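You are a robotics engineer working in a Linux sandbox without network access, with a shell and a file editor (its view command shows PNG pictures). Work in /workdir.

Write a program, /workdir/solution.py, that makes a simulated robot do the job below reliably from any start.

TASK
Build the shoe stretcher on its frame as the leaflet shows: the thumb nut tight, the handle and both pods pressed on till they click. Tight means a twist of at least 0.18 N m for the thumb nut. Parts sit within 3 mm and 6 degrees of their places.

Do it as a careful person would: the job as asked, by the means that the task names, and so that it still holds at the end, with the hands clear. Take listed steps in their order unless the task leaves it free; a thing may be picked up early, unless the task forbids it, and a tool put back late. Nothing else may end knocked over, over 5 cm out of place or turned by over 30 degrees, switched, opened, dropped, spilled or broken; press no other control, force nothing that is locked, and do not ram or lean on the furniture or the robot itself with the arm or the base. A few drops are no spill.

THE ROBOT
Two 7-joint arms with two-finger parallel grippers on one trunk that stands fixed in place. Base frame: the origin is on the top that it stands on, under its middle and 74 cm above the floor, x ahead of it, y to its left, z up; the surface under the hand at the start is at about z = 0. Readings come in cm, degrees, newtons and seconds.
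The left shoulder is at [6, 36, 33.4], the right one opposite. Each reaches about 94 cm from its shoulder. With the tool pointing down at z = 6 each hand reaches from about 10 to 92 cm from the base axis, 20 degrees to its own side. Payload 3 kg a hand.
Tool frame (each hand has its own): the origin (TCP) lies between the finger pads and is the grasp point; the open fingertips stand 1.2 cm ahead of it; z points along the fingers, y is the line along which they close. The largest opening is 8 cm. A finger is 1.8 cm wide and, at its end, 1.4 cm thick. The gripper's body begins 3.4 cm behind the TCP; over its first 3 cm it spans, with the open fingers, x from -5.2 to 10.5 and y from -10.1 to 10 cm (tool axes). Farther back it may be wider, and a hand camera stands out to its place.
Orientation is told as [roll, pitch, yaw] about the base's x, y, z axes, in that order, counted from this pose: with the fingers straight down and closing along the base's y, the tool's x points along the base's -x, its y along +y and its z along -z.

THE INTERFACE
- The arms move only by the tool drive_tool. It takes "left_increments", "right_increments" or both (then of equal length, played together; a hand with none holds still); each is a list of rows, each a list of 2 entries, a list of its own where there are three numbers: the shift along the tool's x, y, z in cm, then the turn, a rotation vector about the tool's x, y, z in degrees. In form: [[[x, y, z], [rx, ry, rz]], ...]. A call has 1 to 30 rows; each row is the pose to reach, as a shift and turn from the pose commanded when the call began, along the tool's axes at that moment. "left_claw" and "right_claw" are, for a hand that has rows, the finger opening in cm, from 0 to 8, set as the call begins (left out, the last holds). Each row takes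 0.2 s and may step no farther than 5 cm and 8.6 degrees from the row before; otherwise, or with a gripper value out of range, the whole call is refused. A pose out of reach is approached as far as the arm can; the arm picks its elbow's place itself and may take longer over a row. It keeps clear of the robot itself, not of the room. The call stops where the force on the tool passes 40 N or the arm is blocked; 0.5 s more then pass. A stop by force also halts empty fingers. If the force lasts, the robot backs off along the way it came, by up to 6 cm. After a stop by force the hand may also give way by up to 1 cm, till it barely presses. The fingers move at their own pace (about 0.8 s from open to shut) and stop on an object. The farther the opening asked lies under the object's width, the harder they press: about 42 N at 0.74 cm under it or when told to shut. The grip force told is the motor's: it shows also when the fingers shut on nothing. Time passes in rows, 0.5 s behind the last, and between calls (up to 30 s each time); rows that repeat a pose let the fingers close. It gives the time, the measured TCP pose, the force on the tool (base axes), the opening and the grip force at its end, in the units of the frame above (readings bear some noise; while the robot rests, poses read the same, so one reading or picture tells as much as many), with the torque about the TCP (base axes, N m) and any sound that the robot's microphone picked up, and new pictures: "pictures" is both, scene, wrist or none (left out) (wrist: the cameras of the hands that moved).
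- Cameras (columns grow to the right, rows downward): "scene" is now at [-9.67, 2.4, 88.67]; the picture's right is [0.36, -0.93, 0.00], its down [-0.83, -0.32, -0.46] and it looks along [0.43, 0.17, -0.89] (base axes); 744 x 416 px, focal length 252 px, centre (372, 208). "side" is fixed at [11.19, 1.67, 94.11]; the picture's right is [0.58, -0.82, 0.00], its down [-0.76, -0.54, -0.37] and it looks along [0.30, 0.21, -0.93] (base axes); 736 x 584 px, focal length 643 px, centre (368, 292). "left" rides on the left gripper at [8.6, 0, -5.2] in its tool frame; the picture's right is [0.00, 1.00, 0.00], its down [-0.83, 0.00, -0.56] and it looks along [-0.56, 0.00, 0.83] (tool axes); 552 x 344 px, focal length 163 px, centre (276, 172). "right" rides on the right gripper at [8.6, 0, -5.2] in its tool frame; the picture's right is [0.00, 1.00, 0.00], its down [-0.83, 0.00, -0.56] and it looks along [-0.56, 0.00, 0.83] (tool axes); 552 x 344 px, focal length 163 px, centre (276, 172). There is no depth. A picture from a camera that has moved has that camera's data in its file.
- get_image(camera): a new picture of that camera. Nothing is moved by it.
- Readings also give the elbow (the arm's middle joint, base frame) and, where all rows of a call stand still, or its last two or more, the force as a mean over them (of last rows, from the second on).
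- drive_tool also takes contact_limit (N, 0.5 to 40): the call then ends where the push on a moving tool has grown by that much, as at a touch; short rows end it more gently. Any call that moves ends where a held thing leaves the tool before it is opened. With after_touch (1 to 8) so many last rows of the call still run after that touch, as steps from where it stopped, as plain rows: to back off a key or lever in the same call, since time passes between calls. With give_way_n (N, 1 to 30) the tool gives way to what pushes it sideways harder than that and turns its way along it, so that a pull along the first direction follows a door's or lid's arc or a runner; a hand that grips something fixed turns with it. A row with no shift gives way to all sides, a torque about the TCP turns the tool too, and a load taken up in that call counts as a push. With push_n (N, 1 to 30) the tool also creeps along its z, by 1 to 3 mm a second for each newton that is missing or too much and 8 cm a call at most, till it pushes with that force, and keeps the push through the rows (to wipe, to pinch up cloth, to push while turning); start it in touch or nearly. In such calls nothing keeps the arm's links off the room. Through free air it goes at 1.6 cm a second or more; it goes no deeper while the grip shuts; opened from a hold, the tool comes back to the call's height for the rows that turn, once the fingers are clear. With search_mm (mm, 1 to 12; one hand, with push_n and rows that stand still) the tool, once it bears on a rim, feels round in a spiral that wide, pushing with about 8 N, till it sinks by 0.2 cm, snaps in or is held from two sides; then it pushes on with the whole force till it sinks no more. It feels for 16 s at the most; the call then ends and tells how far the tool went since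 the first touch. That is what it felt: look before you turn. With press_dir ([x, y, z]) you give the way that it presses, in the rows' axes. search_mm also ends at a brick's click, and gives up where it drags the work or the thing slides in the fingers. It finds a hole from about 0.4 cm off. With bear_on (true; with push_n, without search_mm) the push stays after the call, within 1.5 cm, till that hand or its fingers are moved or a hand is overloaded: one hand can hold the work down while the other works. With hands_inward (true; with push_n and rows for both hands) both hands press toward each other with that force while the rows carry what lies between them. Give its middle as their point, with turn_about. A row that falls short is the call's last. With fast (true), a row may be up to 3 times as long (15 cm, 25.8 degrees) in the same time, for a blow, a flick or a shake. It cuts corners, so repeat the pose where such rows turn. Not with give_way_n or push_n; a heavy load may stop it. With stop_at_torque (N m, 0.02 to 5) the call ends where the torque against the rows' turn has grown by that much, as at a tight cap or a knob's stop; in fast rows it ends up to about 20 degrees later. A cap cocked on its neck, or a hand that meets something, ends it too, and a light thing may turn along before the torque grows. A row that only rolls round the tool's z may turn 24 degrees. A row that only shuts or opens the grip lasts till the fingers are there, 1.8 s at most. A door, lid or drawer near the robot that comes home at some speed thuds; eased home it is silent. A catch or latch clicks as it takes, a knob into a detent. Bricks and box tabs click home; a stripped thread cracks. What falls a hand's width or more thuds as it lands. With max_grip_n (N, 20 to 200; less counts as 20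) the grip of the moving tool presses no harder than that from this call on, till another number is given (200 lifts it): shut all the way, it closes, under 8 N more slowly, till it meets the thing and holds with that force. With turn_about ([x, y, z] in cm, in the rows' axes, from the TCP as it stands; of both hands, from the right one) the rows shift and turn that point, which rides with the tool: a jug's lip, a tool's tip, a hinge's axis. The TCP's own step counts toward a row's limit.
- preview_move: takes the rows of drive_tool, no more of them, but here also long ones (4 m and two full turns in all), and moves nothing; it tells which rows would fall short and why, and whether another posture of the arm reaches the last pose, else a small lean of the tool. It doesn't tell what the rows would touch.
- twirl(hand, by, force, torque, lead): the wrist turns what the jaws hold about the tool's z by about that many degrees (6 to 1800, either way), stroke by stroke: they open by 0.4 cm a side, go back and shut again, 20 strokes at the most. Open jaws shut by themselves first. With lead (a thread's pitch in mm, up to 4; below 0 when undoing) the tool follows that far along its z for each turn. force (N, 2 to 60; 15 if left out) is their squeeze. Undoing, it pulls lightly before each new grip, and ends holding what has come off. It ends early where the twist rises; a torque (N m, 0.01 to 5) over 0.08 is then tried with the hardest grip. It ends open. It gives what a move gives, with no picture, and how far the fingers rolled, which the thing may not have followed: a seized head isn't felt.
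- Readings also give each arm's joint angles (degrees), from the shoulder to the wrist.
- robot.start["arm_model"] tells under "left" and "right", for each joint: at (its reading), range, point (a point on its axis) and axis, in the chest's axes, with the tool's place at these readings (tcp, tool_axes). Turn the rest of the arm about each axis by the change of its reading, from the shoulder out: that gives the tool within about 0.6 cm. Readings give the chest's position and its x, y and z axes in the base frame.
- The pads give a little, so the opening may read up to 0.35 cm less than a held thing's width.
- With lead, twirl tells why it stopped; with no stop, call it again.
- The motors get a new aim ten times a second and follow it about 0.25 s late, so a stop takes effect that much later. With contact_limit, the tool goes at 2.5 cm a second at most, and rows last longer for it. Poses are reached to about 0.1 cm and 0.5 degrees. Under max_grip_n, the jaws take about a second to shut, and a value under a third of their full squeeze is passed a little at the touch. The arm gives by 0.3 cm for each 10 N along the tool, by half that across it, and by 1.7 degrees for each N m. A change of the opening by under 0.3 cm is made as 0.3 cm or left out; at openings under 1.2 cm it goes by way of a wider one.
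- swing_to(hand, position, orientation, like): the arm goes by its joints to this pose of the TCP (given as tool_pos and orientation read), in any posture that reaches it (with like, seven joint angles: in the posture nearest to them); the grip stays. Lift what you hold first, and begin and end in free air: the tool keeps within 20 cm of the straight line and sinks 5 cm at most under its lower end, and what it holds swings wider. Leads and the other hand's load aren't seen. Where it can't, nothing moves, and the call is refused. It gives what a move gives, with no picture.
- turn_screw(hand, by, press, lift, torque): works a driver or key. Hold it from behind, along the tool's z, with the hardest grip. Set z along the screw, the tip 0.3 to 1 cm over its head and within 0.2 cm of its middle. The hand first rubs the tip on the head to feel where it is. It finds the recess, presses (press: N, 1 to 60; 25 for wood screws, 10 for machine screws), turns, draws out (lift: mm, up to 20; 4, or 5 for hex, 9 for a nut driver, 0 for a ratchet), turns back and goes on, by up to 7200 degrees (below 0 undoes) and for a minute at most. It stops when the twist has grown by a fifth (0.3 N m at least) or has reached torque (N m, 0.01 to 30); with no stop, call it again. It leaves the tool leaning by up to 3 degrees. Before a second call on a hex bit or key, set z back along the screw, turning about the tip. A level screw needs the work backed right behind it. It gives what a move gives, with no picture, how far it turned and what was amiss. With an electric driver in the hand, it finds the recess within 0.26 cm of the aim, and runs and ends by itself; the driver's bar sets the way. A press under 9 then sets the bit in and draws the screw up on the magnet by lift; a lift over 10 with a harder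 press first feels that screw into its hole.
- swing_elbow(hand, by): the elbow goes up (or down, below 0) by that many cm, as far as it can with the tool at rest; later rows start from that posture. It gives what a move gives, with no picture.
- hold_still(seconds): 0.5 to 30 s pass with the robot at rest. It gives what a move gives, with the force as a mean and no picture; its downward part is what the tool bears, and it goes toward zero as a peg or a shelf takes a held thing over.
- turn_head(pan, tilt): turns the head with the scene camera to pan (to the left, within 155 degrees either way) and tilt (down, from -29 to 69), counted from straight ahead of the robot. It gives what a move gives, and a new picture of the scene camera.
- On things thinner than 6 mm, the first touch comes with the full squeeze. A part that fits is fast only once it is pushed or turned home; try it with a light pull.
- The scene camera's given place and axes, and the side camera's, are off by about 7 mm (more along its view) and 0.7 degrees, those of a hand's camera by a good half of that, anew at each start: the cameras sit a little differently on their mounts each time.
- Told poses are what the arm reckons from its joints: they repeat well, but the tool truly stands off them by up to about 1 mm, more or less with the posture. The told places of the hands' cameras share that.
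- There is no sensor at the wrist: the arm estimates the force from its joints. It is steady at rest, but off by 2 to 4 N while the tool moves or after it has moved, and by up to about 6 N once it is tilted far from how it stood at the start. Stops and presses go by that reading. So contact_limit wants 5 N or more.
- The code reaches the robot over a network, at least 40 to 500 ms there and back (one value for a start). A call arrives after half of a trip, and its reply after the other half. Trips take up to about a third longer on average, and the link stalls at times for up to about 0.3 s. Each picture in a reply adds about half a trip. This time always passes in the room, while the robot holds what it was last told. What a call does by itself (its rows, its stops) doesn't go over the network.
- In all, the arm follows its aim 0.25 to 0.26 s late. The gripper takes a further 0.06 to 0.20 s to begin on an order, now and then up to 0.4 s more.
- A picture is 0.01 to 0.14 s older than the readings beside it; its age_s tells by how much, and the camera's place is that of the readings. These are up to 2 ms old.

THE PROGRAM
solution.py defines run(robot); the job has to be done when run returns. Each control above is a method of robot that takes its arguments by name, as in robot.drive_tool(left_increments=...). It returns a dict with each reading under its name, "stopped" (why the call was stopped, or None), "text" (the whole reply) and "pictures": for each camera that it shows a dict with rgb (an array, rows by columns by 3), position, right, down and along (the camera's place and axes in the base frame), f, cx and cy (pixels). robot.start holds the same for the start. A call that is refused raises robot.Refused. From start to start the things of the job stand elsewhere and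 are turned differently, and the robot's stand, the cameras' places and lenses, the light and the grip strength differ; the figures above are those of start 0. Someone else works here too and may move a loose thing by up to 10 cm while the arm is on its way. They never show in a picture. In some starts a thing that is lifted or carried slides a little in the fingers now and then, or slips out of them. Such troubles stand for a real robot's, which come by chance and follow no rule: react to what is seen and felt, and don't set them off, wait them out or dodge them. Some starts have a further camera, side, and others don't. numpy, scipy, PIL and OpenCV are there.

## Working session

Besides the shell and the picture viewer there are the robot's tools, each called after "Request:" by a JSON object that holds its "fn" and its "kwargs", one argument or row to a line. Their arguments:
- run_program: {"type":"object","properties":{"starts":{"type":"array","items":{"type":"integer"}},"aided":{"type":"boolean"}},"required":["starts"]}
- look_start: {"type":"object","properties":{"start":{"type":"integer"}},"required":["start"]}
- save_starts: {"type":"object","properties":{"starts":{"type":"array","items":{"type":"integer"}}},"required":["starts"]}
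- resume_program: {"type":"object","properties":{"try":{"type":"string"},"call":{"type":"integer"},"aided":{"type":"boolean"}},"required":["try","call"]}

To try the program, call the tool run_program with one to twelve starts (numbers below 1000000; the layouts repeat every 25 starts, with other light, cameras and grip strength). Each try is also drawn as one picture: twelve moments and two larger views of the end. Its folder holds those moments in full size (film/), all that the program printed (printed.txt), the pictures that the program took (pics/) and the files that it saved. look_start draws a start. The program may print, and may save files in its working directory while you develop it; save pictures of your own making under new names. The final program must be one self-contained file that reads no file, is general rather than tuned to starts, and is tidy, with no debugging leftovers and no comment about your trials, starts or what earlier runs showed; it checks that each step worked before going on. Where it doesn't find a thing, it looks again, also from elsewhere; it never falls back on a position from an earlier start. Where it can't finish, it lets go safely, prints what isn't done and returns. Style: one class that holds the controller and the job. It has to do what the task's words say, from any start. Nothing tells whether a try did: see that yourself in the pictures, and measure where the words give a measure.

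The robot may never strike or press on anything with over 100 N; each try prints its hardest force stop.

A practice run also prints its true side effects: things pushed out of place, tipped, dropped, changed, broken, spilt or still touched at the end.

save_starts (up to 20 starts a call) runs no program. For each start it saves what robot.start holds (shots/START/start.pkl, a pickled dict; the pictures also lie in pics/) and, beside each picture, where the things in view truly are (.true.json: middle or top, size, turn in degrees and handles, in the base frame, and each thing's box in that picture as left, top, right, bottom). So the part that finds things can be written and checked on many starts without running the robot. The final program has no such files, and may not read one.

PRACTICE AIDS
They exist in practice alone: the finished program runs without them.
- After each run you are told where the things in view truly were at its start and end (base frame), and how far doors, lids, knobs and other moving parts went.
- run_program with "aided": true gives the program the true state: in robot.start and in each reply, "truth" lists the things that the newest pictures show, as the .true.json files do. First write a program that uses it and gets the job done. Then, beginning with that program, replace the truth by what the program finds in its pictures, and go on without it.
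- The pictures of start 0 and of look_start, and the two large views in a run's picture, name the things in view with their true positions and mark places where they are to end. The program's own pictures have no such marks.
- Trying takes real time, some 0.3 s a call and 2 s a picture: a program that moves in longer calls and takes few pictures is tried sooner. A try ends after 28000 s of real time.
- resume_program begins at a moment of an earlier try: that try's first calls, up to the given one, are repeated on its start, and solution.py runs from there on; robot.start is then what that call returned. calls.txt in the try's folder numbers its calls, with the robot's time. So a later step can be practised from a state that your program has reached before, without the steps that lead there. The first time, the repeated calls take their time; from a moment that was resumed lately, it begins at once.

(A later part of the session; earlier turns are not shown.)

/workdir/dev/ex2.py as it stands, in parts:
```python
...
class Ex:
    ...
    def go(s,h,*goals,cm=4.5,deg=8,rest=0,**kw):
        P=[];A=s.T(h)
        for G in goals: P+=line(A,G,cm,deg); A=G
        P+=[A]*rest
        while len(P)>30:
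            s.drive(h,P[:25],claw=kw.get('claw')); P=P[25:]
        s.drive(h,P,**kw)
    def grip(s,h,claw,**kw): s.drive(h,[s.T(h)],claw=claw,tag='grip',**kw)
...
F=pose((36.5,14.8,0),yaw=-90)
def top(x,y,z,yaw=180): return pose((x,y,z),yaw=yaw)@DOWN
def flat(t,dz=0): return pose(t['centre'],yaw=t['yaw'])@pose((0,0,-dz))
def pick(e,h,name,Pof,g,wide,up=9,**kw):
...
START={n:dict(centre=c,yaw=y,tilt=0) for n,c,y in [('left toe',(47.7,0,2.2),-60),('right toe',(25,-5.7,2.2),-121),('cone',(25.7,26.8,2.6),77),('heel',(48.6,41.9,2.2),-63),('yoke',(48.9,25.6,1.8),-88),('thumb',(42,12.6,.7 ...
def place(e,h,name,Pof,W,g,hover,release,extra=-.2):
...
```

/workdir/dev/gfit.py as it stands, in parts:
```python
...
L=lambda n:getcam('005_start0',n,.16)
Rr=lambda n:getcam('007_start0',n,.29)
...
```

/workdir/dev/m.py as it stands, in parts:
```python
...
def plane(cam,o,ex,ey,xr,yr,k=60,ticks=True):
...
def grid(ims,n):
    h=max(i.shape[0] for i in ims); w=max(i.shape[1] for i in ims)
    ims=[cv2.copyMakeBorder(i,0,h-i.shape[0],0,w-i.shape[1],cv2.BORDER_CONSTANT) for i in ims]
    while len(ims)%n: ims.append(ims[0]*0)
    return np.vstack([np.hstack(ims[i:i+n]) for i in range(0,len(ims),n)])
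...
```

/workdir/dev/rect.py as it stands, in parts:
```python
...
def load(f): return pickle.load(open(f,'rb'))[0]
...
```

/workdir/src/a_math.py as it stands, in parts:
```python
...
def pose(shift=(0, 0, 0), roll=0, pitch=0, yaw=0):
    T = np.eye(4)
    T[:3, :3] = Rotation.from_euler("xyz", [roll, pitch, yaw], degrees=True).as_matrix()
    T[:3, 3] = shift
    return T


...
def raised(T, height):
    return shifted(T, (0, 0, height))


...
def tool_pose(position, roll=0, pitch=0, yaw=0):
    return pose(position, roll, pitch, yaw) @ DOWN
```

Request:
{"fn": "run_program", "kwargs": {
  "starts": [0],
  "aided": true
}}

```text
start 0: the program ran to its end; ended at 182 s after 150 calls; force stops 1, the hardest at 44 N; side effects: st nut is still touched; picture: runs/012_start0/film.png
truly, at the start (base frame, cm): left toe half middle [47.7, 0.0, 2.2], turned -60.0 degrees; right toe half middle [25.0, -5.7, 2.2], turned -121.0 degrees; heel block middle [48.6, 41.9, 2.2], turned -63.0 degrees; cone spindle middle [25.7, 26.8, 2.6], turned 77.0 degrees; knurled wheel middle [48.7, 32.0, 3.4], turned 92.0 degrees; yoke plate middle [48.9, 25.6, 1.8], turned -88.0 degrees; thumb nut middle [42.0, 12.6, 0.7], turned -20.0 degrees; stretcher handle middle [28.7, 40.2, 2.6], turned 77.0 degrees; white bunion pod middle [42.1, 32.7, 0.8], turned -110.0 degrees; blue bunion pod middle [34.9, 31.9, 0.8], turned 176.0 degrees; leaflet middle [64.6, 17.0, 13.3], turned -90.0 degrees; green strap middle [43.5, 61.5, 0.4]; green strap end middle [53.3, 61.6, 0.6], turned -90.0 degrees; green strap end middle [33.7, 61.6, 0.6], turned -90.0 degrees; stretcher frame middle [36.5, 14.8, 4.0], turned -90.0 degrees; fittings board middle [49.0, 22.0, 1.0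], turned -88.0 degrees
truly, at the end (base frame, cm): left toe half middle [46.7, -0.7, 2.2], turned -49.0 degrees; right toe half middle [34.2, 8.5, 3.6], turned -90.0 degrees; heel block middle [36.6, 22.5, 8.4], turned -90.0 degrees; cone spindle middle [36.7, 22.1, 8.2], turned 63.0 degrees; knurled wheel middle [48.7, 32.0, 3.4], turned 93.0 degrees; yoke plate middle [36.5, 11.7, 7.0], turned -91.0 degrees; thumb nut middle [36.5, 10.6, 7.7], turned -23.0 degrees; stretcher handle middle [31.8, 45.5, 1.2], turned 142.0 degrees; white bunion pod middle [42.1, 32.7, 0.8], turned -110.0 degrees; blue bunion pod middle [34.9, 28.5, 0.8], turned 93.0 degrees; stretcher frame middle [36.5, 14.8, 4.0], turned -90.0 degrees; spindle rest middle [36.7, 25.0, 6.6], turned -90.0 degrees; fittings board middle [49.0, 22.0, 1.0], turned -88.0 degrees; green strap middle [43.5, 61.5, 0.4]; green strap end middle [53.3, 61.6, 0.6], turned -90.0 degrees; green strap end middle [33.7, 61.6, 0.6], turned -90.0 degrees
7 0.1  
up 130.9 left [36.52, 20.85, 11.95] [-0.1, 0.0, 90.9] F [0.0, 1.1, -2.1] M [-0.07, 0.01, 0.17] open 6.37 0.1  
   TRUE heel block [36.6, 22.1, 8.4] -90.0 4 [6.0, 10.8]
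   TRUE yoke plate [48.9, 25.6, 1.8] -88.0 0 [1.6, 1.9]
   TRUE yoke plate [48.9, 25.6, 1.8] -88.0 0 [1.6, 1.9]
at 139.5 left [48.86, 26.81, 2.62] [-0.1, -0.1, 91.6] F [-0.5, 0.1, 0.0] M [-0.02, -0.02, 0.04] open 5.97 0.0  
grip 141.2 left [48.85, 26.82, 2.66] [0.0, 0.1, 92.1] F [-0.4, 0.7, 0.2] M [0.01, 0.0, 0.16] open 4.51 41.7  
lifted 142.6 left [48.83, 26.79, 10.54] [0.1, 0.1, 91.6] F [-0.5, 0.8, -1.1] M [-0.01, 0.04, 0.11] open 4.51 41.3  
at 148.2 left [36.53, 12.9, 8.6] [0.0, 0.1, 89.8] F [2.2, -2.4, 6.3] M [-0.18, -0.04, 0.09] open 4.54 40.7  
   TRUE yoke plate [36.4, 11.8, 7.6] -90.0 20 [6.7, 8.4]
at 151.6 left [36.64, 12.78, 8.46] [0.2, 0.0, 89.7] F [-1.2, -2.0, 3.2] M [-0.23, -0.09, 0.34] open 4.54 41.9  
down 152.9 left [36.57, 12.83, 8.26] [-0.2, -0.2, 89.8] F [-0.2, -1.5, -0.3] M [-0.22, 0.06, -0.02] open 4.54 42.2 stopped in row 2 (left hand): the force on the tool changed by as much as was asked; the c 
   TRUE yoke plate [36.5, 11.7, 7.3] -90.0 19 [6.5, 8.1]
short by 1.3099999999999996
grip 155.1 left [36.54, 12.93, 8.27] [-0.1, -0.3, 89.8] F [-0.9, 1.8, -1.2] M [-0.22, 0.06, 0.03] open 5.35 0.1  
up 156.5 left [36.64, 12.85, 12.0] [-0.1, -0.2, 89.8] F [-0.6, 1.0, -1.7] M [0.01, -0.01, 0.2] open 5.35 0.1  
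   TRUE yoke plate [36.5, 11.6, 7.0] -90.0 21 [6.2, 7.9]
   TRUE thumb nut [44.0, -9.9, 0.7] -23.0 0 [0.0, 1.4]
   TRUE thumb nut [44.0, -9.9, 0.7] -23.0 0 [0.0, 1.4]
at 168.0 right [44.07, -9.88, 1.54] [0.1, -0.1, 89.8] F [-0.6, -1.9, -0.7] M [0.02, -0.07, -0.11] open 3.59 0.2  
grip 169.4 right [44.06, -9.87, 1.54] [0.1, -0.1, 89.9] F [-0.5, -2.0, -0.5] M [0.01, -0.06, -0.09] open 2.32 41.2  
lifted 170.8 right [43.97, -10.02, 10.52] [0.2, -0.1, 89.9] F [1.7, -0.2, 0.4] M [-0.16, 0.19, 0.0] open 2.32 41.7  
at 175.4 right [36.48, 10.74, 9.37] [-0.1, 0.1, 89.8] F [0.7, -0.7, -0.2] M [0.1, -0.02, 0.01] open 2.32 42.0  
   TRUE thumb nut [36.5, 10.7, 8.5] -23.0 0 [7.8, 9.3]
at 178.8 right [36.48, 10.73, 9.03] [0.0, -0.2, 90.2] F [-0.4, -1.6, 1.7] M [0.16, 0.06, 0.07] open 2.32 41.9  
down 180.5 right [36.48, 10.69, 8.5] [-0.1, -0.1, 90.1] F [1.2, -2.9, 0.0] M [0.21, 0.17, 0.07] open 2.32 41.9 stopped in row 5 (right hand): the force on the tool changed by as much as was asked; the  
   TRUE thumb nut [36.5, 10.6, 7.7] -23.0 0 [7.0, 8.4]
short by 0.830000000000001
```

```bash
cd /workdir && cut -c1-220 runs/012_start0/printed.txt | head -60; python - <<'E'
import pickle,cv2,numpy as np
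ims=[pickle.load(open(f'runs/012_start0/{n}.pkl','rb'))[0]['rgb'][::-1,::-1,::-1] for n in ['over_left toe','over_cone','down_cone','done_cone']]
ims=[cv2.resize(i,None,fx=1.4,fy=1.4,interpolation=cv2.INTER_CUBIC) for i in ims]
cv2.imwrite('pics/v1.png',np.vstack([np.hstack(ims[i:i+2]) for i in (0,2)]))
E
```

```text
   TRUE thumb nut [42.0, 12.6, 0.7] -20.0 0 [0.0, 1.4]
   TRUE thumb nut [42.0, 12.6, 0.7] -20.0 0 [0.0, 1.4]
at 11.3 right [42.05, 12.67, 1.59] [-0.1, 0.1, 0.0] F [0.5, -0.1, 0.5] M [-0.12, 0.03, -0.07] open 3.59 0.0  
grip 12.6 right [42.03, 12.66, 1.51] [-0.1, 0.1, 0.0] F [1.2, 0.3, 0.4] M [-0.15, 0.08, 0.01] open 2.32 41.7  
lifted 13.8 right [41.93, 12.53, 7.53] [0.0, 0.0, 0.0] F [0.8, -1.7, 0.5] M [0.2, 0.2, 0.04] open 2.32 41.8  
grip 17.4 right [44.04, -9.97, 1.56] [0.1, -0.1, 0.0] F [0.1, -0.4, 1.4] M [-0.23, -0.01, -0.03] open 3.62 0.1  
   TRUE left toe half [47.7, 0.0, 2.2] -60.0 0 [0.0, 4.4]
   TRUE left toe half [47.7, 0.0, 2.2] -60.0 0 [0.0, 4.4]
at 28.4 right [44.04, 5.18, 3.04] [0.2, 0.3, 120.4] F [-0.2, -0.2, 0.5] M [-0.1, 0.06, 0.03] open 4.54 0.0  
grip 30.4 right [44.04, 5.19, 3.06] [0.1, 0.4, 120.4] F [0.4, 0.5, 1.0] M [-0.12, 0.08, 0.06] open 2.19 42.0  
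lifted 31.6 right [44.02, 5.08, 9.92] [0.1, -0.2, 119.9] F [0.4, -0.2, 0.9] M [-0.04, 0.06, -0.07] open 0.0 32.7 stopped in row 2 (right hand): the held thing left the tool; the commanded pose is now the 
at 35.8 right [38.26, 14.73, 10.08] [-0.3, 0.1, 90.1] F [0.5, -0.8, 0.8] M [0.0, 0.04, 0.05] open 0.0 32.8  
   TRUE left toe half [46.7, -0.7, 2.2] -49.0 0 [0.0, 4.4]
at 40.2 right [42.63, 25.69, 16.87] [-0.1, 0.2, 49.0] F [1.5, -1.6, 1.0] M [0.06, 0.19, -0.07] open 0.0 33.1  
down 44.8 right [42.54, 25.58, 11.28] [-0.4, -0.2, 49.0] F [1.6, -0.8, 1.8] M [0.0, 0.21, 0.15] open 0.0 32.8  
   TRUE left toe half [46.7, -0.7, 2.2] -49.0 0 [0.0, 4.4]
short by -0.20000000000000107
grip 47.4 right [42.55, 25.58, 11.3] [-0.4, -0.2, 49.0] F [1.7, -0.9, 1.8] M [0.03, 0.22, 0.15] open 0.59 0.1  
up 48.4 right [42.55, 25.59, 11.89] [-0.5, 0.2, 49.4] F [1.8, 0.3, 1.0] M [-0.23, 0.32, 0.12] open 0.59 0.0  
   TRUE left toe half [46.7, -0.7, 2.2] -49.0 0 [0.0, 4.4]
   TRUE right toe half [25.0, -5.7, 2.2] -121.0 0 [0.0, 4.4]
   TRUE right toe half [25.0, -5.7, 2.2] -121.0 0 [0.0, 4.4]
at 57.6 right [28.9, -0.24, 3.16] [0.2, -0.1, 58.7] F [0.5, 1.1, 2.7] M [-0.15, 0.06, 0.02] open 4.51 0.0  
grip 59.0 right [28.9, -0.23, 3.18] [0.3, -0.1, 58.7] F [0.8, 1.1, 3.4] M [-0.11, 0.17, 0.02] open 2.02 42.1  
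lifted 60.1 right [28.99, -0.27, 10.16] [-0.1, 0.2, 59.2] F [0.2, 0.1, 1.0] M [-0.06, 0.04, 0.19] open 2.0 41.9  
at 64.3 right [34.83, 15.18, 10.29] [0.0, 0.4, 90.0] F [0.1, -1.6, 0.1] M [0.26, 0.03, -0.04] open 2.0 41.8  
   TRUE right toe half [34.4, 8.5, 9.3] -90.0 2 [7.0, 11.6]
at 67.7 right [34.61, 15.15, 9.71] [0.2, 2.4, 90.0] F [0.2, -0.5, -0.7] M [0.02, 0.02, -0.02] open 2.0 41.8  
down 72.5 right [34.61, 15.17, 4.54] [-0.1, 2.6, 89.9] F [0.6, 0.6, 2.4] M [-0.24, 0.11, 0.09] open 2.0 42.2 stopped in row 19 (right hand): the force on the tool changed by as much as was asked; the 
   TRUE right toe half [34.2, 8.4, 3.6] -90.0 2 [1.3, 5.9]
short by 0.18373171922380482
grip 74.6 right [34.6, 15.17, 4.54] [-0.2, 2.7, 89.9] F [0.2, 1.2, 1.7] M [-0.28, 0.02, 0.09] open 2.59 0.1  
up 76.4 right [34.62, 15.17, 11.98] [0.0, 2.2, 90.4] F [0.4, -0.3, -0.2] M [-0.07, 0.14, 0.1] open 2.59 0.0  
   TRUE right toe half [34.3, 8.4, 3.6] -90.0 0 [1.4, 5.8]
   TRUE cone spindle [25.7, 26.8, 2.6] 77.0 90 [1.6, 3.7]
   TRUE cone spindle [25.7, 26.8, 2.6] 77.0 90 [1.6, 3.7]
at 84.8 right [25.45, 25.55, 3.17] [0.0, -0.1, 77.0] F [1.0, 1.7, -0.1] M [-0.13, 0.16, 0.0] open 2.59 0.0  
grip 86.2 right [25.45, 25.55, 3.18] [0.0, -0.1, 77.0] F [0.8, 2.3, 0.1] M [-0.17, 0.13, 0.01] open 1.49 42.4  
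lifted 87.4 right [25.36, 25.45, 9.22] [0.0, -0.2, 77.0] F [0.4, 0.8, -1.4] M [-0.06, 0.11, 0.05] open 1.49 42.1  
at 91.6 right [36.66, 20.04, 8.89] [-0.5, -0.4, 90.1] F [1.5, -2.2, 29.5] M [-0.21, 0.2, 0.13] open 1.49 42.2  
   TRUE cone spindle [36.7, 21.9, 8.2] 90.0 95 [6.6, 9.8]
 93.7 right [36.63, 20.03, 8.89] [-0.7, -0.8, 90.3] F [2.0, -1.7, 4.2] M [-0.04, 0.41, 0.01] open 1.51 41.7 stopped in row 2 (right hand): the force on the tool passed its limit at 44 N (the reading 
at 94.9 right [36.58, 19.82, 8.9] [-0.8, -1.4, 90.2] F [0.9, 7.8, 17.5] M [-0.11, 0.24, -0.07] open 1.49 41.4  
down 96.3 right [36.61, 19.81, 8.91] [-0.8, -1.3, 90.2] F [0.8, 0.4, 2.7] M [-0.1, 0.15, -0.05] open 1.51 41.8 stopped in row 3 (right hand): the force on the tool changed by as much as was asked; the  
   TRUE cone spindle [36.6, 21.7, 8.2] 91.0 94 [6.6, 9.9]
short by 4.419999999999999
grip 98.5 right [36.59, 19.8, 8.89] [-0.8, -1.3, 90.2] F [1.0, 0.3, 0.6] M [-0.1, 0.17, -0.07] open 2.51 0.1  
up 99.9 right [36.44, 19.18, 11.99] [-0.5, -0.7, 90.2] F [1.9, -0.7, 1.0] M [0.01, 0.24, 0.13] open 2.51 0.1  
   TRUE cone spindle [36.6, 21.7, 8.2] 90.0 94 [6.6, 9.9]
   TRUE heel block [48.6, 41.9, 2.2] -63.0 0 [0.0, 4.4]
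   TRUE heel block [48.6, 41.9, 2.2] -63.0 0 [0.0, 4.4]
at 115.2 left [49.17, 40.81, 3.23] [0.0, 0.0, 117.3] F [-0.6, 1.1, -0.6] M [-0.06, 0.07, 0.19] open 7.51 0.0  
grip 117.1 left [49.17, 40.81, 3.23] [-0.1, 0.0, 117.3] F [-0.6, 1.1, -0.6] M [-0.07, 0.08, 0.17] open 5.37 42.0  
lifted 118.3 left [49.17, 40.82, 11.2] [0.2, -0.1, 116.8] F [-0.9, 1.1, -1.0] M [0.05, 0.01, 0.09] open 5.37 41.9  
at 123.0 left [36.51, 20.9, 9.64] [0.0, 0.0, 89.9] F [-0.2, 1.4, 3.2] M [-0.01, -0.16, 0.14] open 5.37 42.1  
   TRUE heel block [36.4, 22.2, 8.6] -91.0 0 [6.4, 10.8]
at 126.3 left [36.74, 20.83, 9.51] [-0.1, 0.2, 90.9] F [-3.0, 5.7, 14.2] M [-0.14, 0.12, -0.02] open 5.37 41.3  
down 127.6 left [36.75, 20.79, 9.5] [-0.1, 0.0, 90.9] F [-1.4, 1.5, 3.6] M [-0.11, 0.06, 0.05] open 5.37 41.0 stopped in row 2 (left hand): the force on the tool changed by as much as was asked; the c 
   TRUE heel block [36.6, 22.1, 8.4] -90.0 4 [6.0, 10.8]
short by 4.859999999999999
```

View /workdir/pics/v1.png

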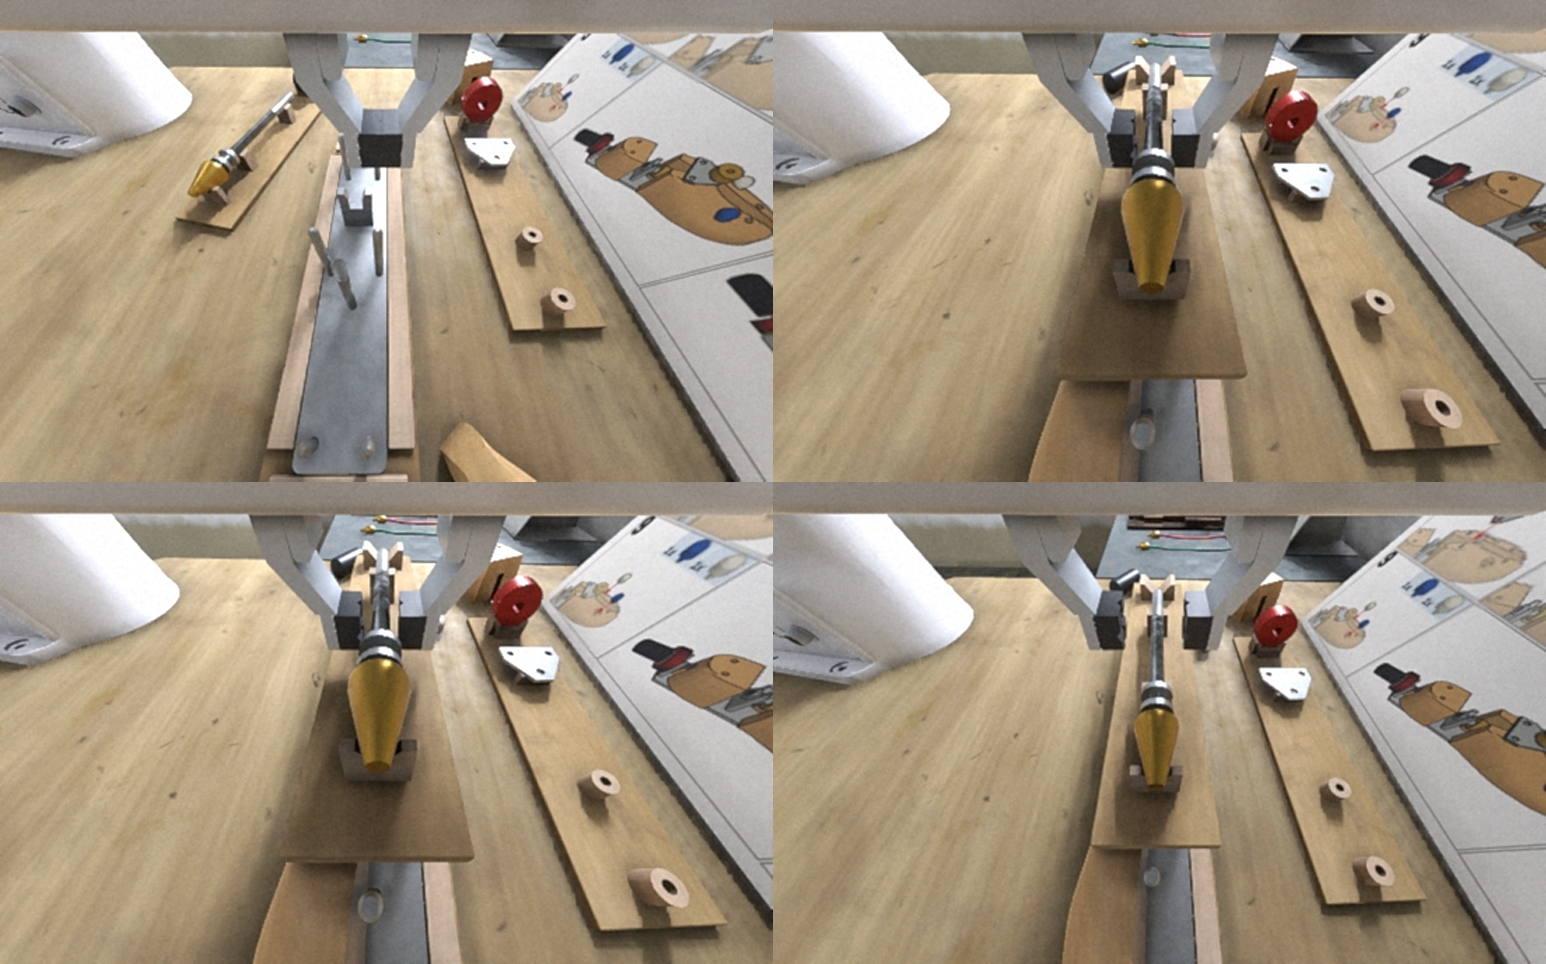

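```bash
cd /workdir && ls runs/007_start0 | tr '\n' ' '; cat > /tmp/a.py <<'E'
import sys; sys.path.insert(0,'/workdir/dev')
from gfit import *; from m import plane
a=np.radians(-103); ex=np.array([np.cos(a),np.sin(a),0]); ey=np.array([-ex[1],ex[0],0]); o=np.array([25.7,26.8,0])
ims=[]
for c in [Rr('sp_a'),Rr('sp_b'),Rr('sp_e'),L('sp0'),L('sp1'),L('sp2'),L('sp3')]:
    print(c.name,(c.t-o)@ex,(c.t-o)@ey,c.t[2])
    ims.append(cv2.resize(c.im[::-1,::-1],None,fx=1.4,fy=1.4,interpolation=cv2.INTER_CUBIC))
cv2.imwrite('/workdir/pics/v1.png',grid(ims[:6],2))
E
python /tmp/a.py
```

```text
cal.npy calls.txt film film.png fr_a.pkl fr_b.pkl g0.pkl g1.pkl g2.pkl g3.pkl lt_a.pkl lt_b.pkl lt_top.pkl lt_top2.pkl pics pod_a.pkl printed.txt rt_a.pkl rt_b.pkl rt_c.pkl rt_d.pkl rt_e.pkl rt_top.pkl rt_top2.pkl rt_top3.pkl rt_top4.pkl rt_top5.pkl solution.py sp_a.pkl sp_b.pkl sp_c.pkl sp_d.pkl sp_e.pkl sp_a 8.787879657299461 0.6582398453820757 14.016137332066483
sp_b 6.360257218556519 0.7746285660639881 13.935211332986452
sp_e 2.0124522892000187 4.5168856841749445 14.074920531211836
sp0 0.21170870814048906 0.21862807506481008 13.295152147265147
sp1 -11.265622264616356 0.5564213144394382 12.336180365063266
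sp2 -21.682265815642403 -1.5661123846058356 12.28693974817848
sp3 -21.303792913868225 -1.3472664433226023 12.22705245200468
```

View /workdir/pics/v1.png

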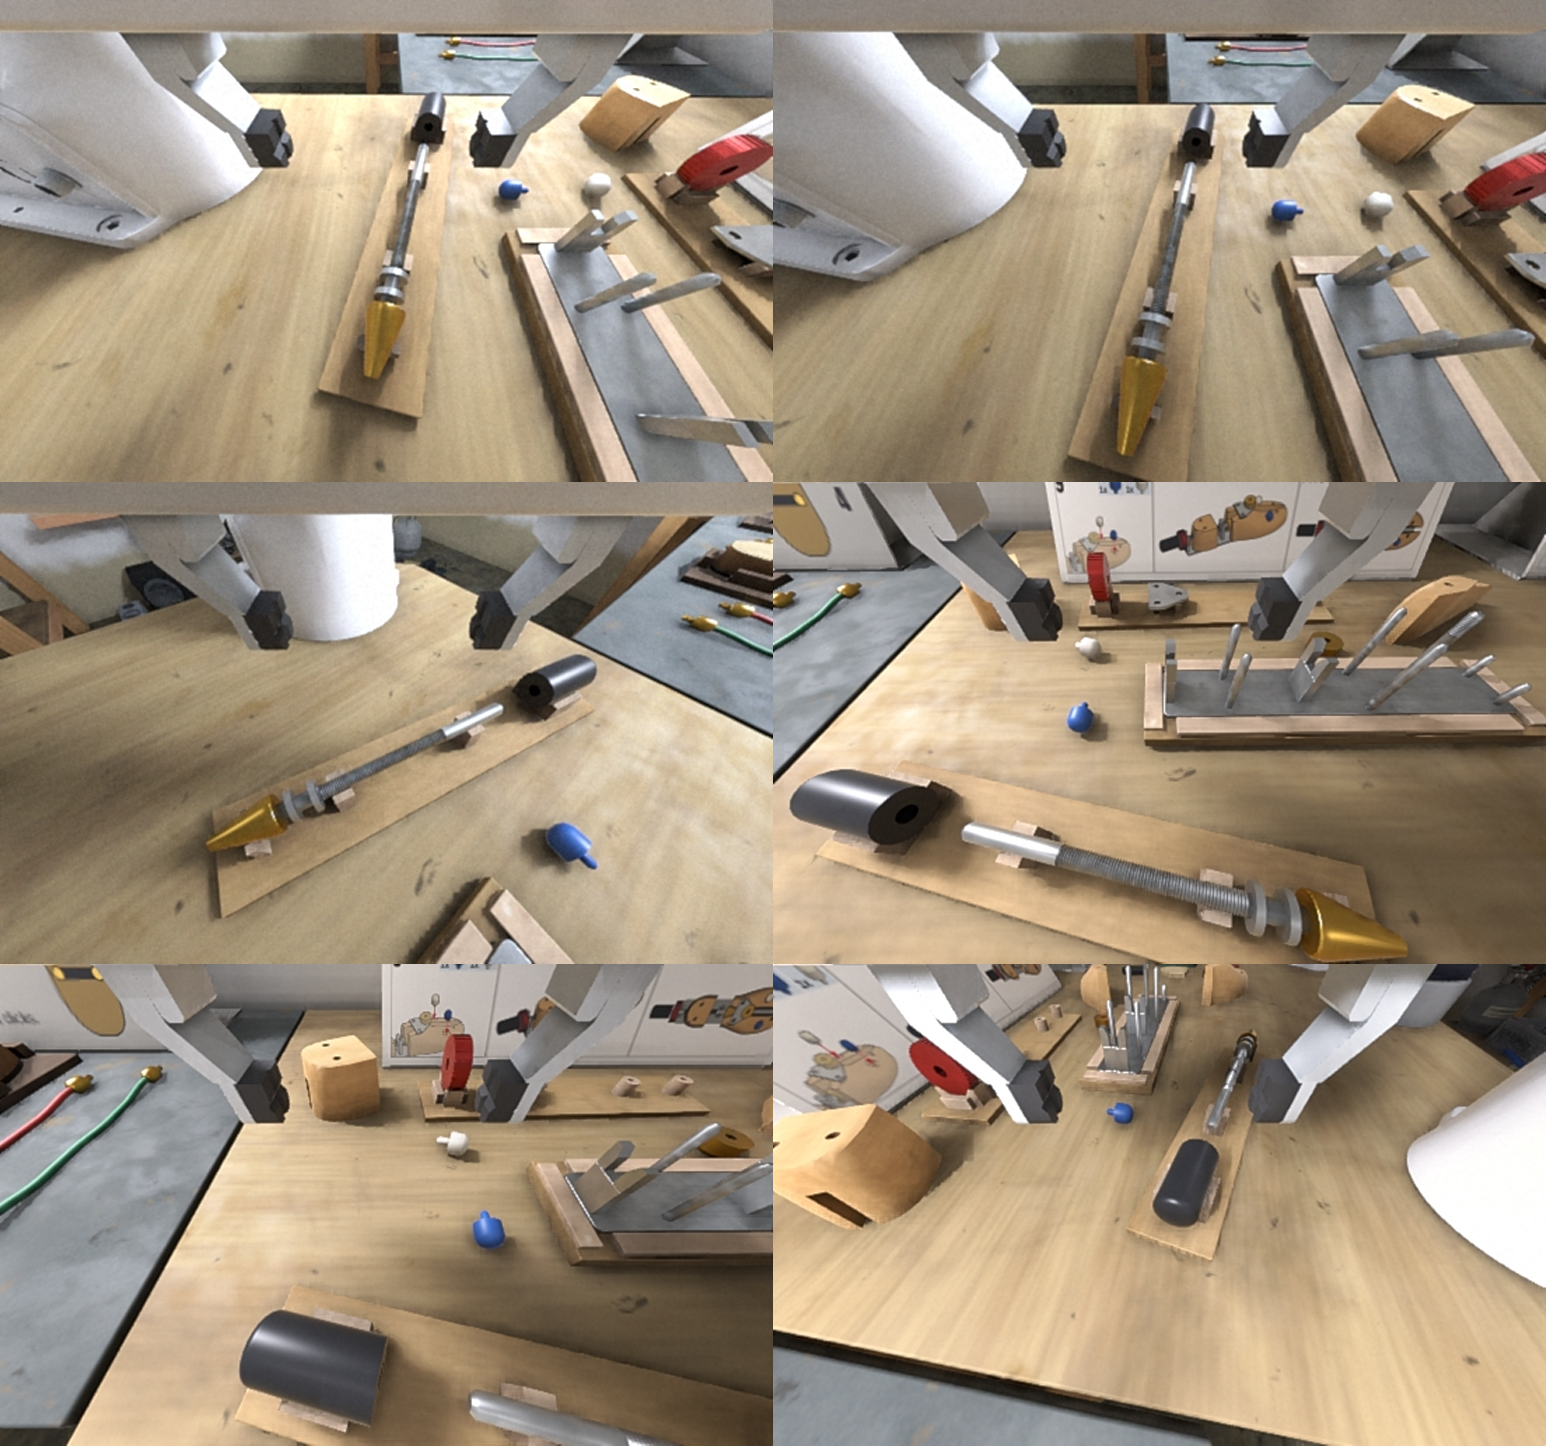

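```bash
cd /workdir && cat > /tmp/a.py <<'E'
import sys; sys.path.insert(0,'/workdir/dev')
from gfit import *; from m import plane
def ax(d):
    a=np.radians(d); ex=np.array([np.cos(a),np.sin(a),0]); return ex,np.array([-ex[1],ex[0],0])
ims=[]
ex,ey=ax(-103)
ims.append(plane(L('sp0'),[25.7,26.8,2.35],ex,ey,(-18,10),(-3,3),50))
ims.append(plane(L('sp1'),[25.7,26.8,2.0],ex,ey,(-18,10),(-3,3),50))
ims.append(plane(L('sp0'),[25.7,26.8,.4],ex,ey,(-18,10),(-3.5,3.5),50))
ex,ey=ax(-88)
ims.append(plane(L('yoke'),[49,22,2.1],ex,ey,(-14,14),(-3.5,3.5),50))
ex,ey=ax(-90)
ims.append(plane(L('fa2'),[36.5,14.8,1.4],ex,ey,(-14,14),(-4,4),50))
cv2.imwrite('/workdir/pics/v1.png',np.vstack(ims))
ims=[cv2.resize(c.im[::-1,::-1],None,fx=1.4,fy=1.4,interpolation=cv2.INTER_CUBIC) for c in (L('wheel'),L('wheel2'),L('yoke'),L('fa0'))]
cv2.imwrite('/workdir/pics/v2.png',grid(ims,2))
E
python /tmp/a.py
```

```text
(no output)
```

View /workdir/pics/v1.png

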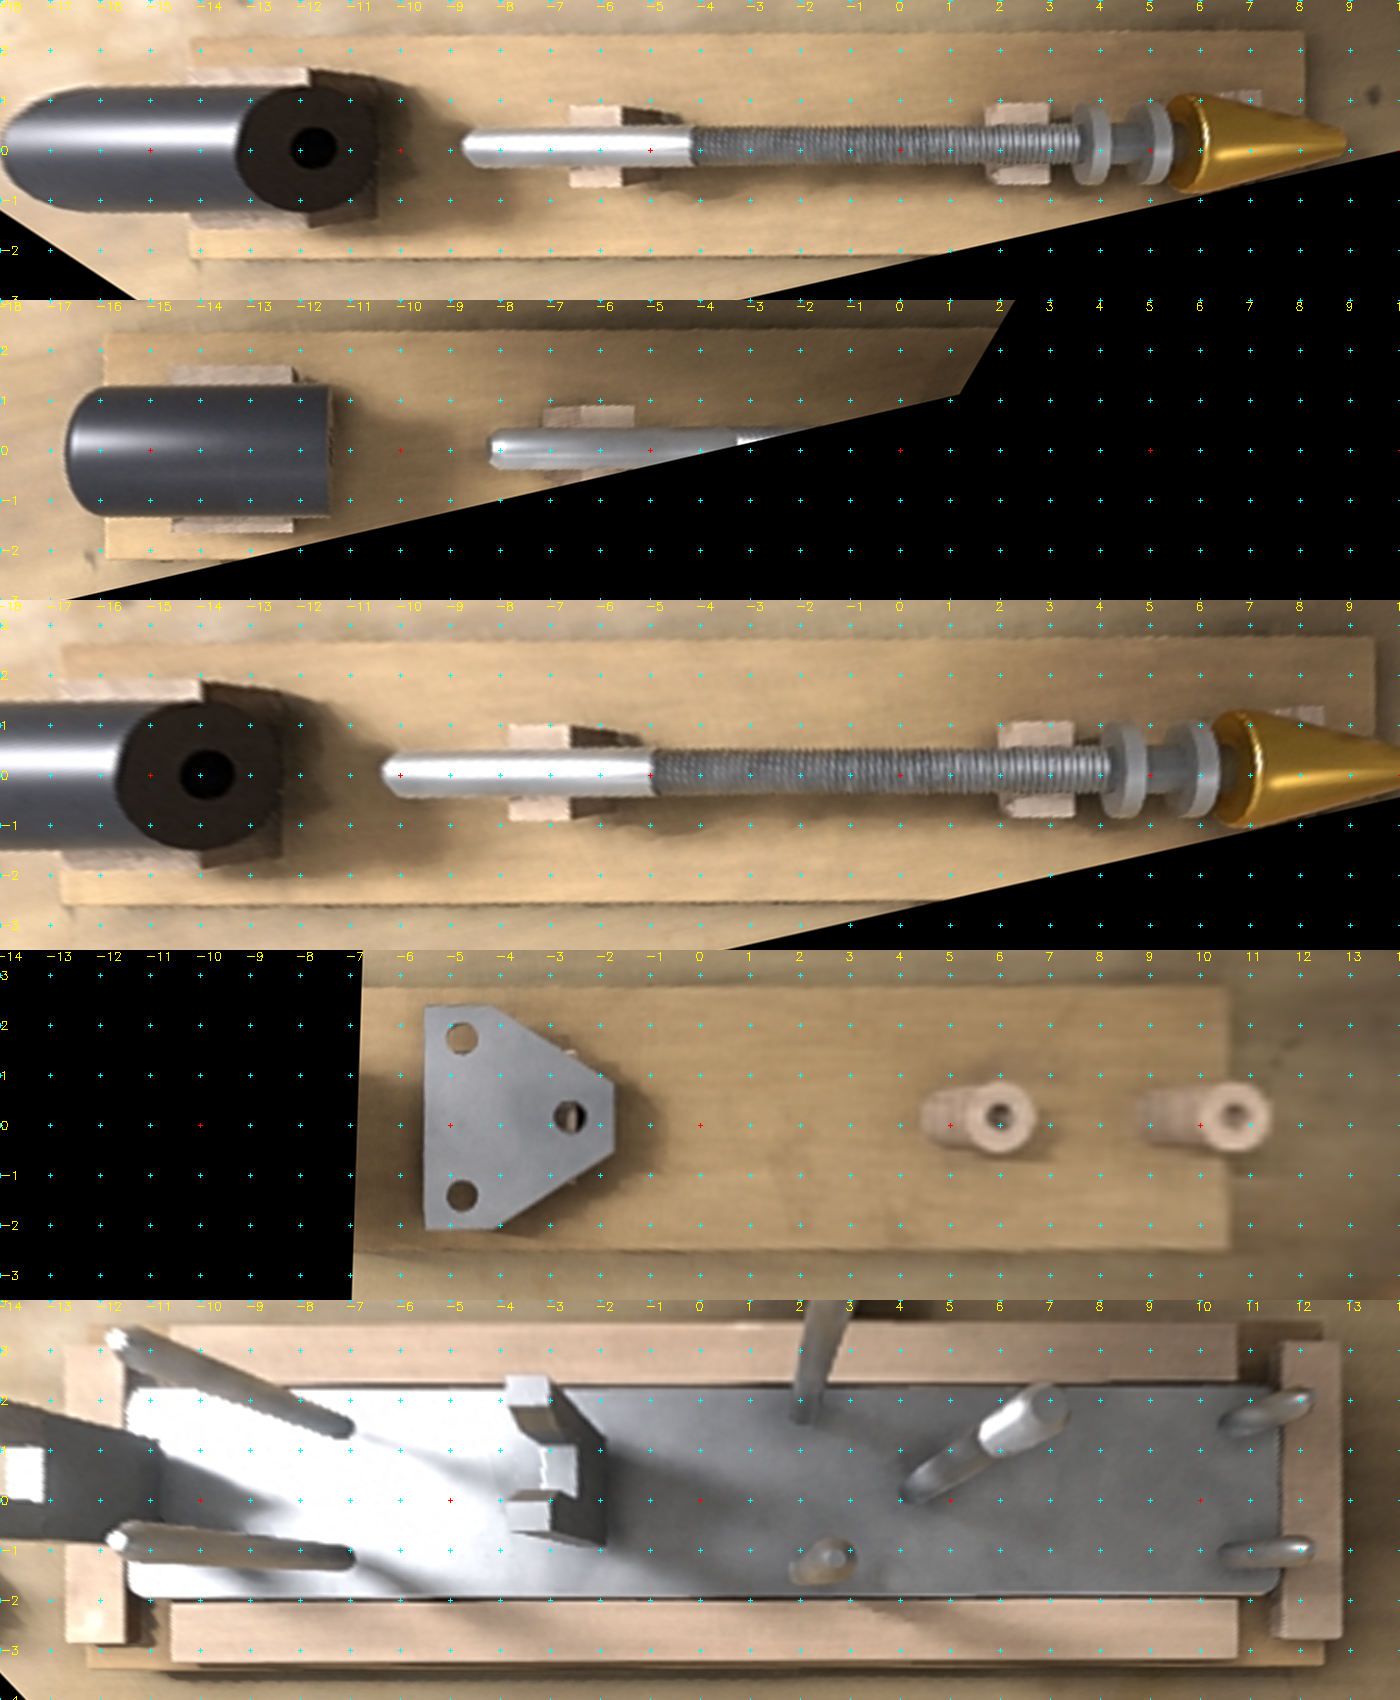

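View /workdir/pics/v2.png

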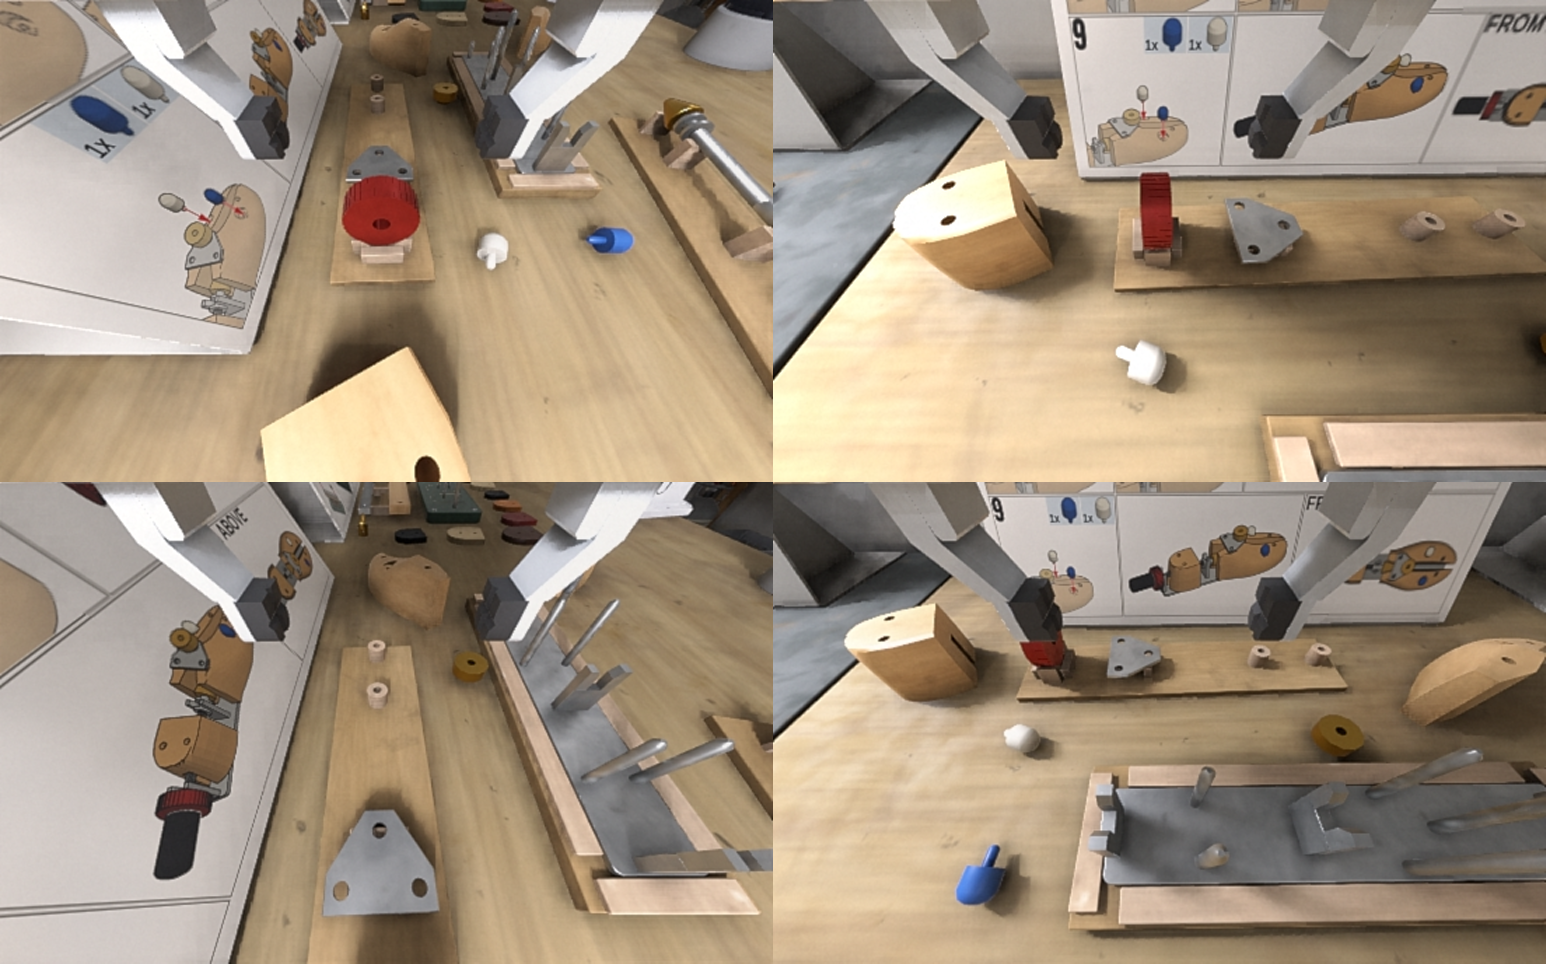

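```bash
cd /workdir
cat > /tmp/job.py <<'E'
def run(robot):
    e=Ex(robot); h='right'
    e.go('left',tool_pose((30,75,32),yaw=60))
    nut=lambda t:pose(t['centre'],yaw=180)@pose((0,0,-.7))
    g=pose((0,0,.7),pitch=-25)@top(0,0,.85)
    pick(e,h,'thumb',nut,g,3.6,up=8); G=pose((44,-10,.1),yaw=180)@g; e.go(h,raised(G,8),G); e.grip(h,3.6); e.go(h,raised(G,10))
    lying=lambda t:pose(t['centre'],yaw=t['yaw']+180)
    g=top(.55,0,.65)
    pick(e,h,'cone',lying,g,2.5,up=6); place(e,h,'cone',lying,F@pose((-6.32,0,3.8)),g,3.4,1.0)
    e.go('right',tool_pose((40,-25,25),yaw=60)); h='left'
    e.go('left',tool_pose((45,50,22),yaw=90))
    g=top(1.2,0,3.2); Pof=lambda t:flat(t,2.2)
    pick(e,h,'heel',Pof,g,7.5,up=8); place(e,h,'heel',Pof,F@pose((-7.33,0,1.4)),g,4.7,1.0)
    g=top(-1.2,0,.8); Pof=flat
    pick(e,h,'yoke',Pof,g,6,up=8); place(e,h,'yoke',Pof,F@pose((3.06,0,5.95)),g,1.6,.8)
    e.go('left',tool_pose((45,50,22),yaw=90)); h='right'
    g=top(0,0,1.55); Pof=lambda t:pose(t['centre'],yaw=-90)@pose((0,0,-.7)); START['thumb']['centre']=(44,-10,.7)
    pick(e,h,'thumb',Pof,g,3.6,up=9); place(e,h,'thumb',Pof,F@pose((4.12,0,6.1)),g,1.4,0)
E
cat src/a_math.py dev/ex2.py /tmp/job.py > solution.py
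```

```text
(no output)
```

Request:
{"fn": "resume_program", "kwargs": {
  "try": "010_start0",
  "call": 56,
  "aided": true
}}

```text
start 0: the program ran to its end; ended at 202 s after 107 calls; force stops 0; side effects: st nut is still touched; picture: runs/013_start0/film.png
truly, at the start (base frame, cm): left toe half middle [47.7, 0.0, 2.2], turned -60.0 degrees; right toe half middle [25.0, -5.7, 2.2], turned -121.0 degrees; heel block middle [48.6, 41.9, 2.2], turned -63.0 degrees; cone spindle middle [25.7, 26.8, 2.6], turned 77.0 degrees; knurled wheel middle [48.7, 32.0, 3.4], turned 92.0 degrees; yoke plate middle [48.9, 25.6, 1.8], turned -88.0 degrees; thumb nut middle [42.0, 12.6, 0.7], turned -20.0 degrees; stretcher handle middle [28.7, 40.2, 2.6], turned 77.0 degrees; white bunion pod middle [42.1, 32.7, 0.8], turned -110.0 degrees; blue bunion pod middle [34.9, 31.9, 0.8], turned 176.0 degrees; leaflet middle [64.6, 17.0, 13.3], turned -90.0 degrees; green strap middle [43.5, 61.5, 0.4]; green strap end middle [53.3, 61.6, 0.6], turned -90.0 degrees; green strap end middle [33.7, 61.6, 0.6], turned -90.0 degrees; stretcher frame middle [36.5, 14.8, 4.0], turned -90.0 degrees; fittings board middle [49.0, 22.0, 1.0], turned -88.0 degrees
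truly, at the end (base frame, cm): left toe half middle [38.8, 8.4, 3.6], turned -91.0 degrees; right toe half middle [34.2, 8.4, 3.6], turned -90.0 degrees; heel block middle [36.5, 22.1, 4.5], turned -90.0 degrees; cone spindle middle [36.5, 21.2, 4.6], turned 89.0 degrees; knurled wheel middle [48.7, 32.0, 3.4], turned 81.0 degrees; yoke plate middle [36.5, 11.7, 6.1], turned -90.0 degrees; thumb nut middle [36.5, 10.7, 7.4], turned -22.0 degrees; stretcher handle middle [28.7, 40.2, 2.6], turned 78.0 degrees; white bunion pod middle [42.1, 32.7, 0.8], turned -110.0 degrees; blue bunion pod middle [34.9, 31.9, 0.8], turned 176.0 degrees; stretcher frame middle [36.5, 14.8, 4.0], turned -90.0 degrees; fittings board middle [49.0, 22.0, 1.0], turned -88.0 degrees; spindle rest middle [26.5, 30.3, 1.2], turned -103.0 degrees; green strap middle [43.5, 61.5, 0.4]; green strap end middle [53.3, 61.6, 0.6], turned -90.0 degrees; green strap end middle [33.7, 61.6, 0.6], turned -90.0 degrees
 [-0.2, 0.4, 90.4] F [-0.5, 1.0, -1.7] M [-0.03, 0.1, 0.13] open 6.37 0.1  
   TRUE heel block [36.5, 22.1, 4.5] -90.0 2 [2.2, 6.8]
   TRUE yoke plate [48.9, 25.6, 1.8] -88.0 0 [1.6, 1.9]
   TRUE yoke plate [48.9, 25.6, 1.8] -88.0 0 [1.6, 1.9]
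at 155.6 left [48.92, 26.81, 2.62] [0.0, -0.1, 91.9] F [-1.5, 1.6, 1.2] M [-0.02, -0.12, 0.04] open 5.97 0.0  
grip 157.5 left [48.91, 26.82, 2.61] [-0.1, -0.1, 91.9] F [-1.1, 1.7, 0.8] M [-0.03, -0.04, 0.06] open 4.51 41.9  
lifted 158.7 left [48.82, 26.79, 10.56] [0.0, -0.1, 91.9] F [-0.1, 1.5, -1.6] M [-0.06, -0.04, 0.13] open 4.51 42.0  
at 164.5 left [36.54, 12.86, 8.65] [0.0, 0.0, 89.6] F [0.4, 1.1, -1.4] M [-0.05, 0.06, 0.06] open 4.51 42.5  
   TRUE yoke plate [36.4, 11.8, 7.8] -90.0 1 [7.6, 8.0]
at 167.9 left [36.68, 12.82, 8.42] [0.0, -0.1, 89.6] F [-1.0, 1.4, -1.3] M [-0.13, -0.11, 0.15] open 4.51 41.8  
down 170.2 left [36.66, 12.81, 6.95] [0.0, -0.1, 89.6] F [-1.4, 1.6, 1.2] M [-0.05, -0.08, 0.0] open 4.51 41.5 stopped in row 7 (left hand): the force on the tool changed by as much as was asked; the c 
   TRUE yoke plate [36.5, 11.7, 6.1] -90.0 1 [5.9, 6.2]
short by 0.14999999999999947
grip 172.5 left [36.66, 12.8, 6.94] [0.0, -0.1, 89.6] F [-0.6, 1.0, 0.1] M [-0.05, -0.09, -0.01] open 5.32 0.1  
up 174.2 left [36.6, 12.76, 12.04] [0.0, 0.1, 89.6] F [-1.1, 0.6, -1.4] M [0.0, -0.09, 0.13] open 5.32 0.0  
   TRUE yoke plate [36.5, 11.7, 6.1] -90.0 8 [5.7, 6.6]
   TRUE thumb nut [44.0, -10.0, 0.7] -22.0 0 [0.0, 1.4]
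   TRUE thumb nut [49.4, -9.2, 0.7] -17.0 0 [0.0, 1.4]
   TRUE thumb nut [49.4, -9.2, 0.7] -17.0 0 [0.0, 1.4]
at 188.4 right [49.42, -9.17, 1.57] [-0.1, 0.1, 89.8] F [1.9, -1.6, 1.4] M [0.06, 0.35, 0.15] open 3.59 0.1  
grip 189.6 right [49.51, -9.2, 1.57] [-0.1, 0.1, 90.3] F [1.5, 0.0, 2.0] M [-0.07, 0.35, 0.15] open 2.35 41.8  
lifted 190.8 right [49.35, -9.27, 10.54] [0.2, -0.3, 89.7] F [0.5, -0.1, -1.8] M [-0.1, 0.12, 0.07] open 2.35 42.3  
at 195.4 right [36.52, 10.66, 9.37] [0.1, -0.1, 90.1] F [0.3, -0.9, 1.1] M [0.12, 0.09, 0.13] open 2.32 42.3  
   TRUE thumb nut [36.5, 10.7, 8.1] -22.0 0 [7.4, 8.8]
at 198.8 right [36.54, 10.67, 9.44] [0.1, -0.1, 90.1] F [0.6, -0.5, -0.6] M [0.06, 0.05, 0.19] open 2.32 42.4  
down 200.7 right [36.5, 10.65, 8.63] [0.1, -0.1, 90.1] F [2.0, -1.3, 2.1] M [0.1, 0.18, 0.24] open 2.32 41.9 stopped in row 6 (right hand): the force on the tool changed by as much as was asked; the  
   TRUE thumb nut [36.5, 10.7, 7.4] -22.0 0 [6.7, 8.1]
short by 0.5600000000000005
```

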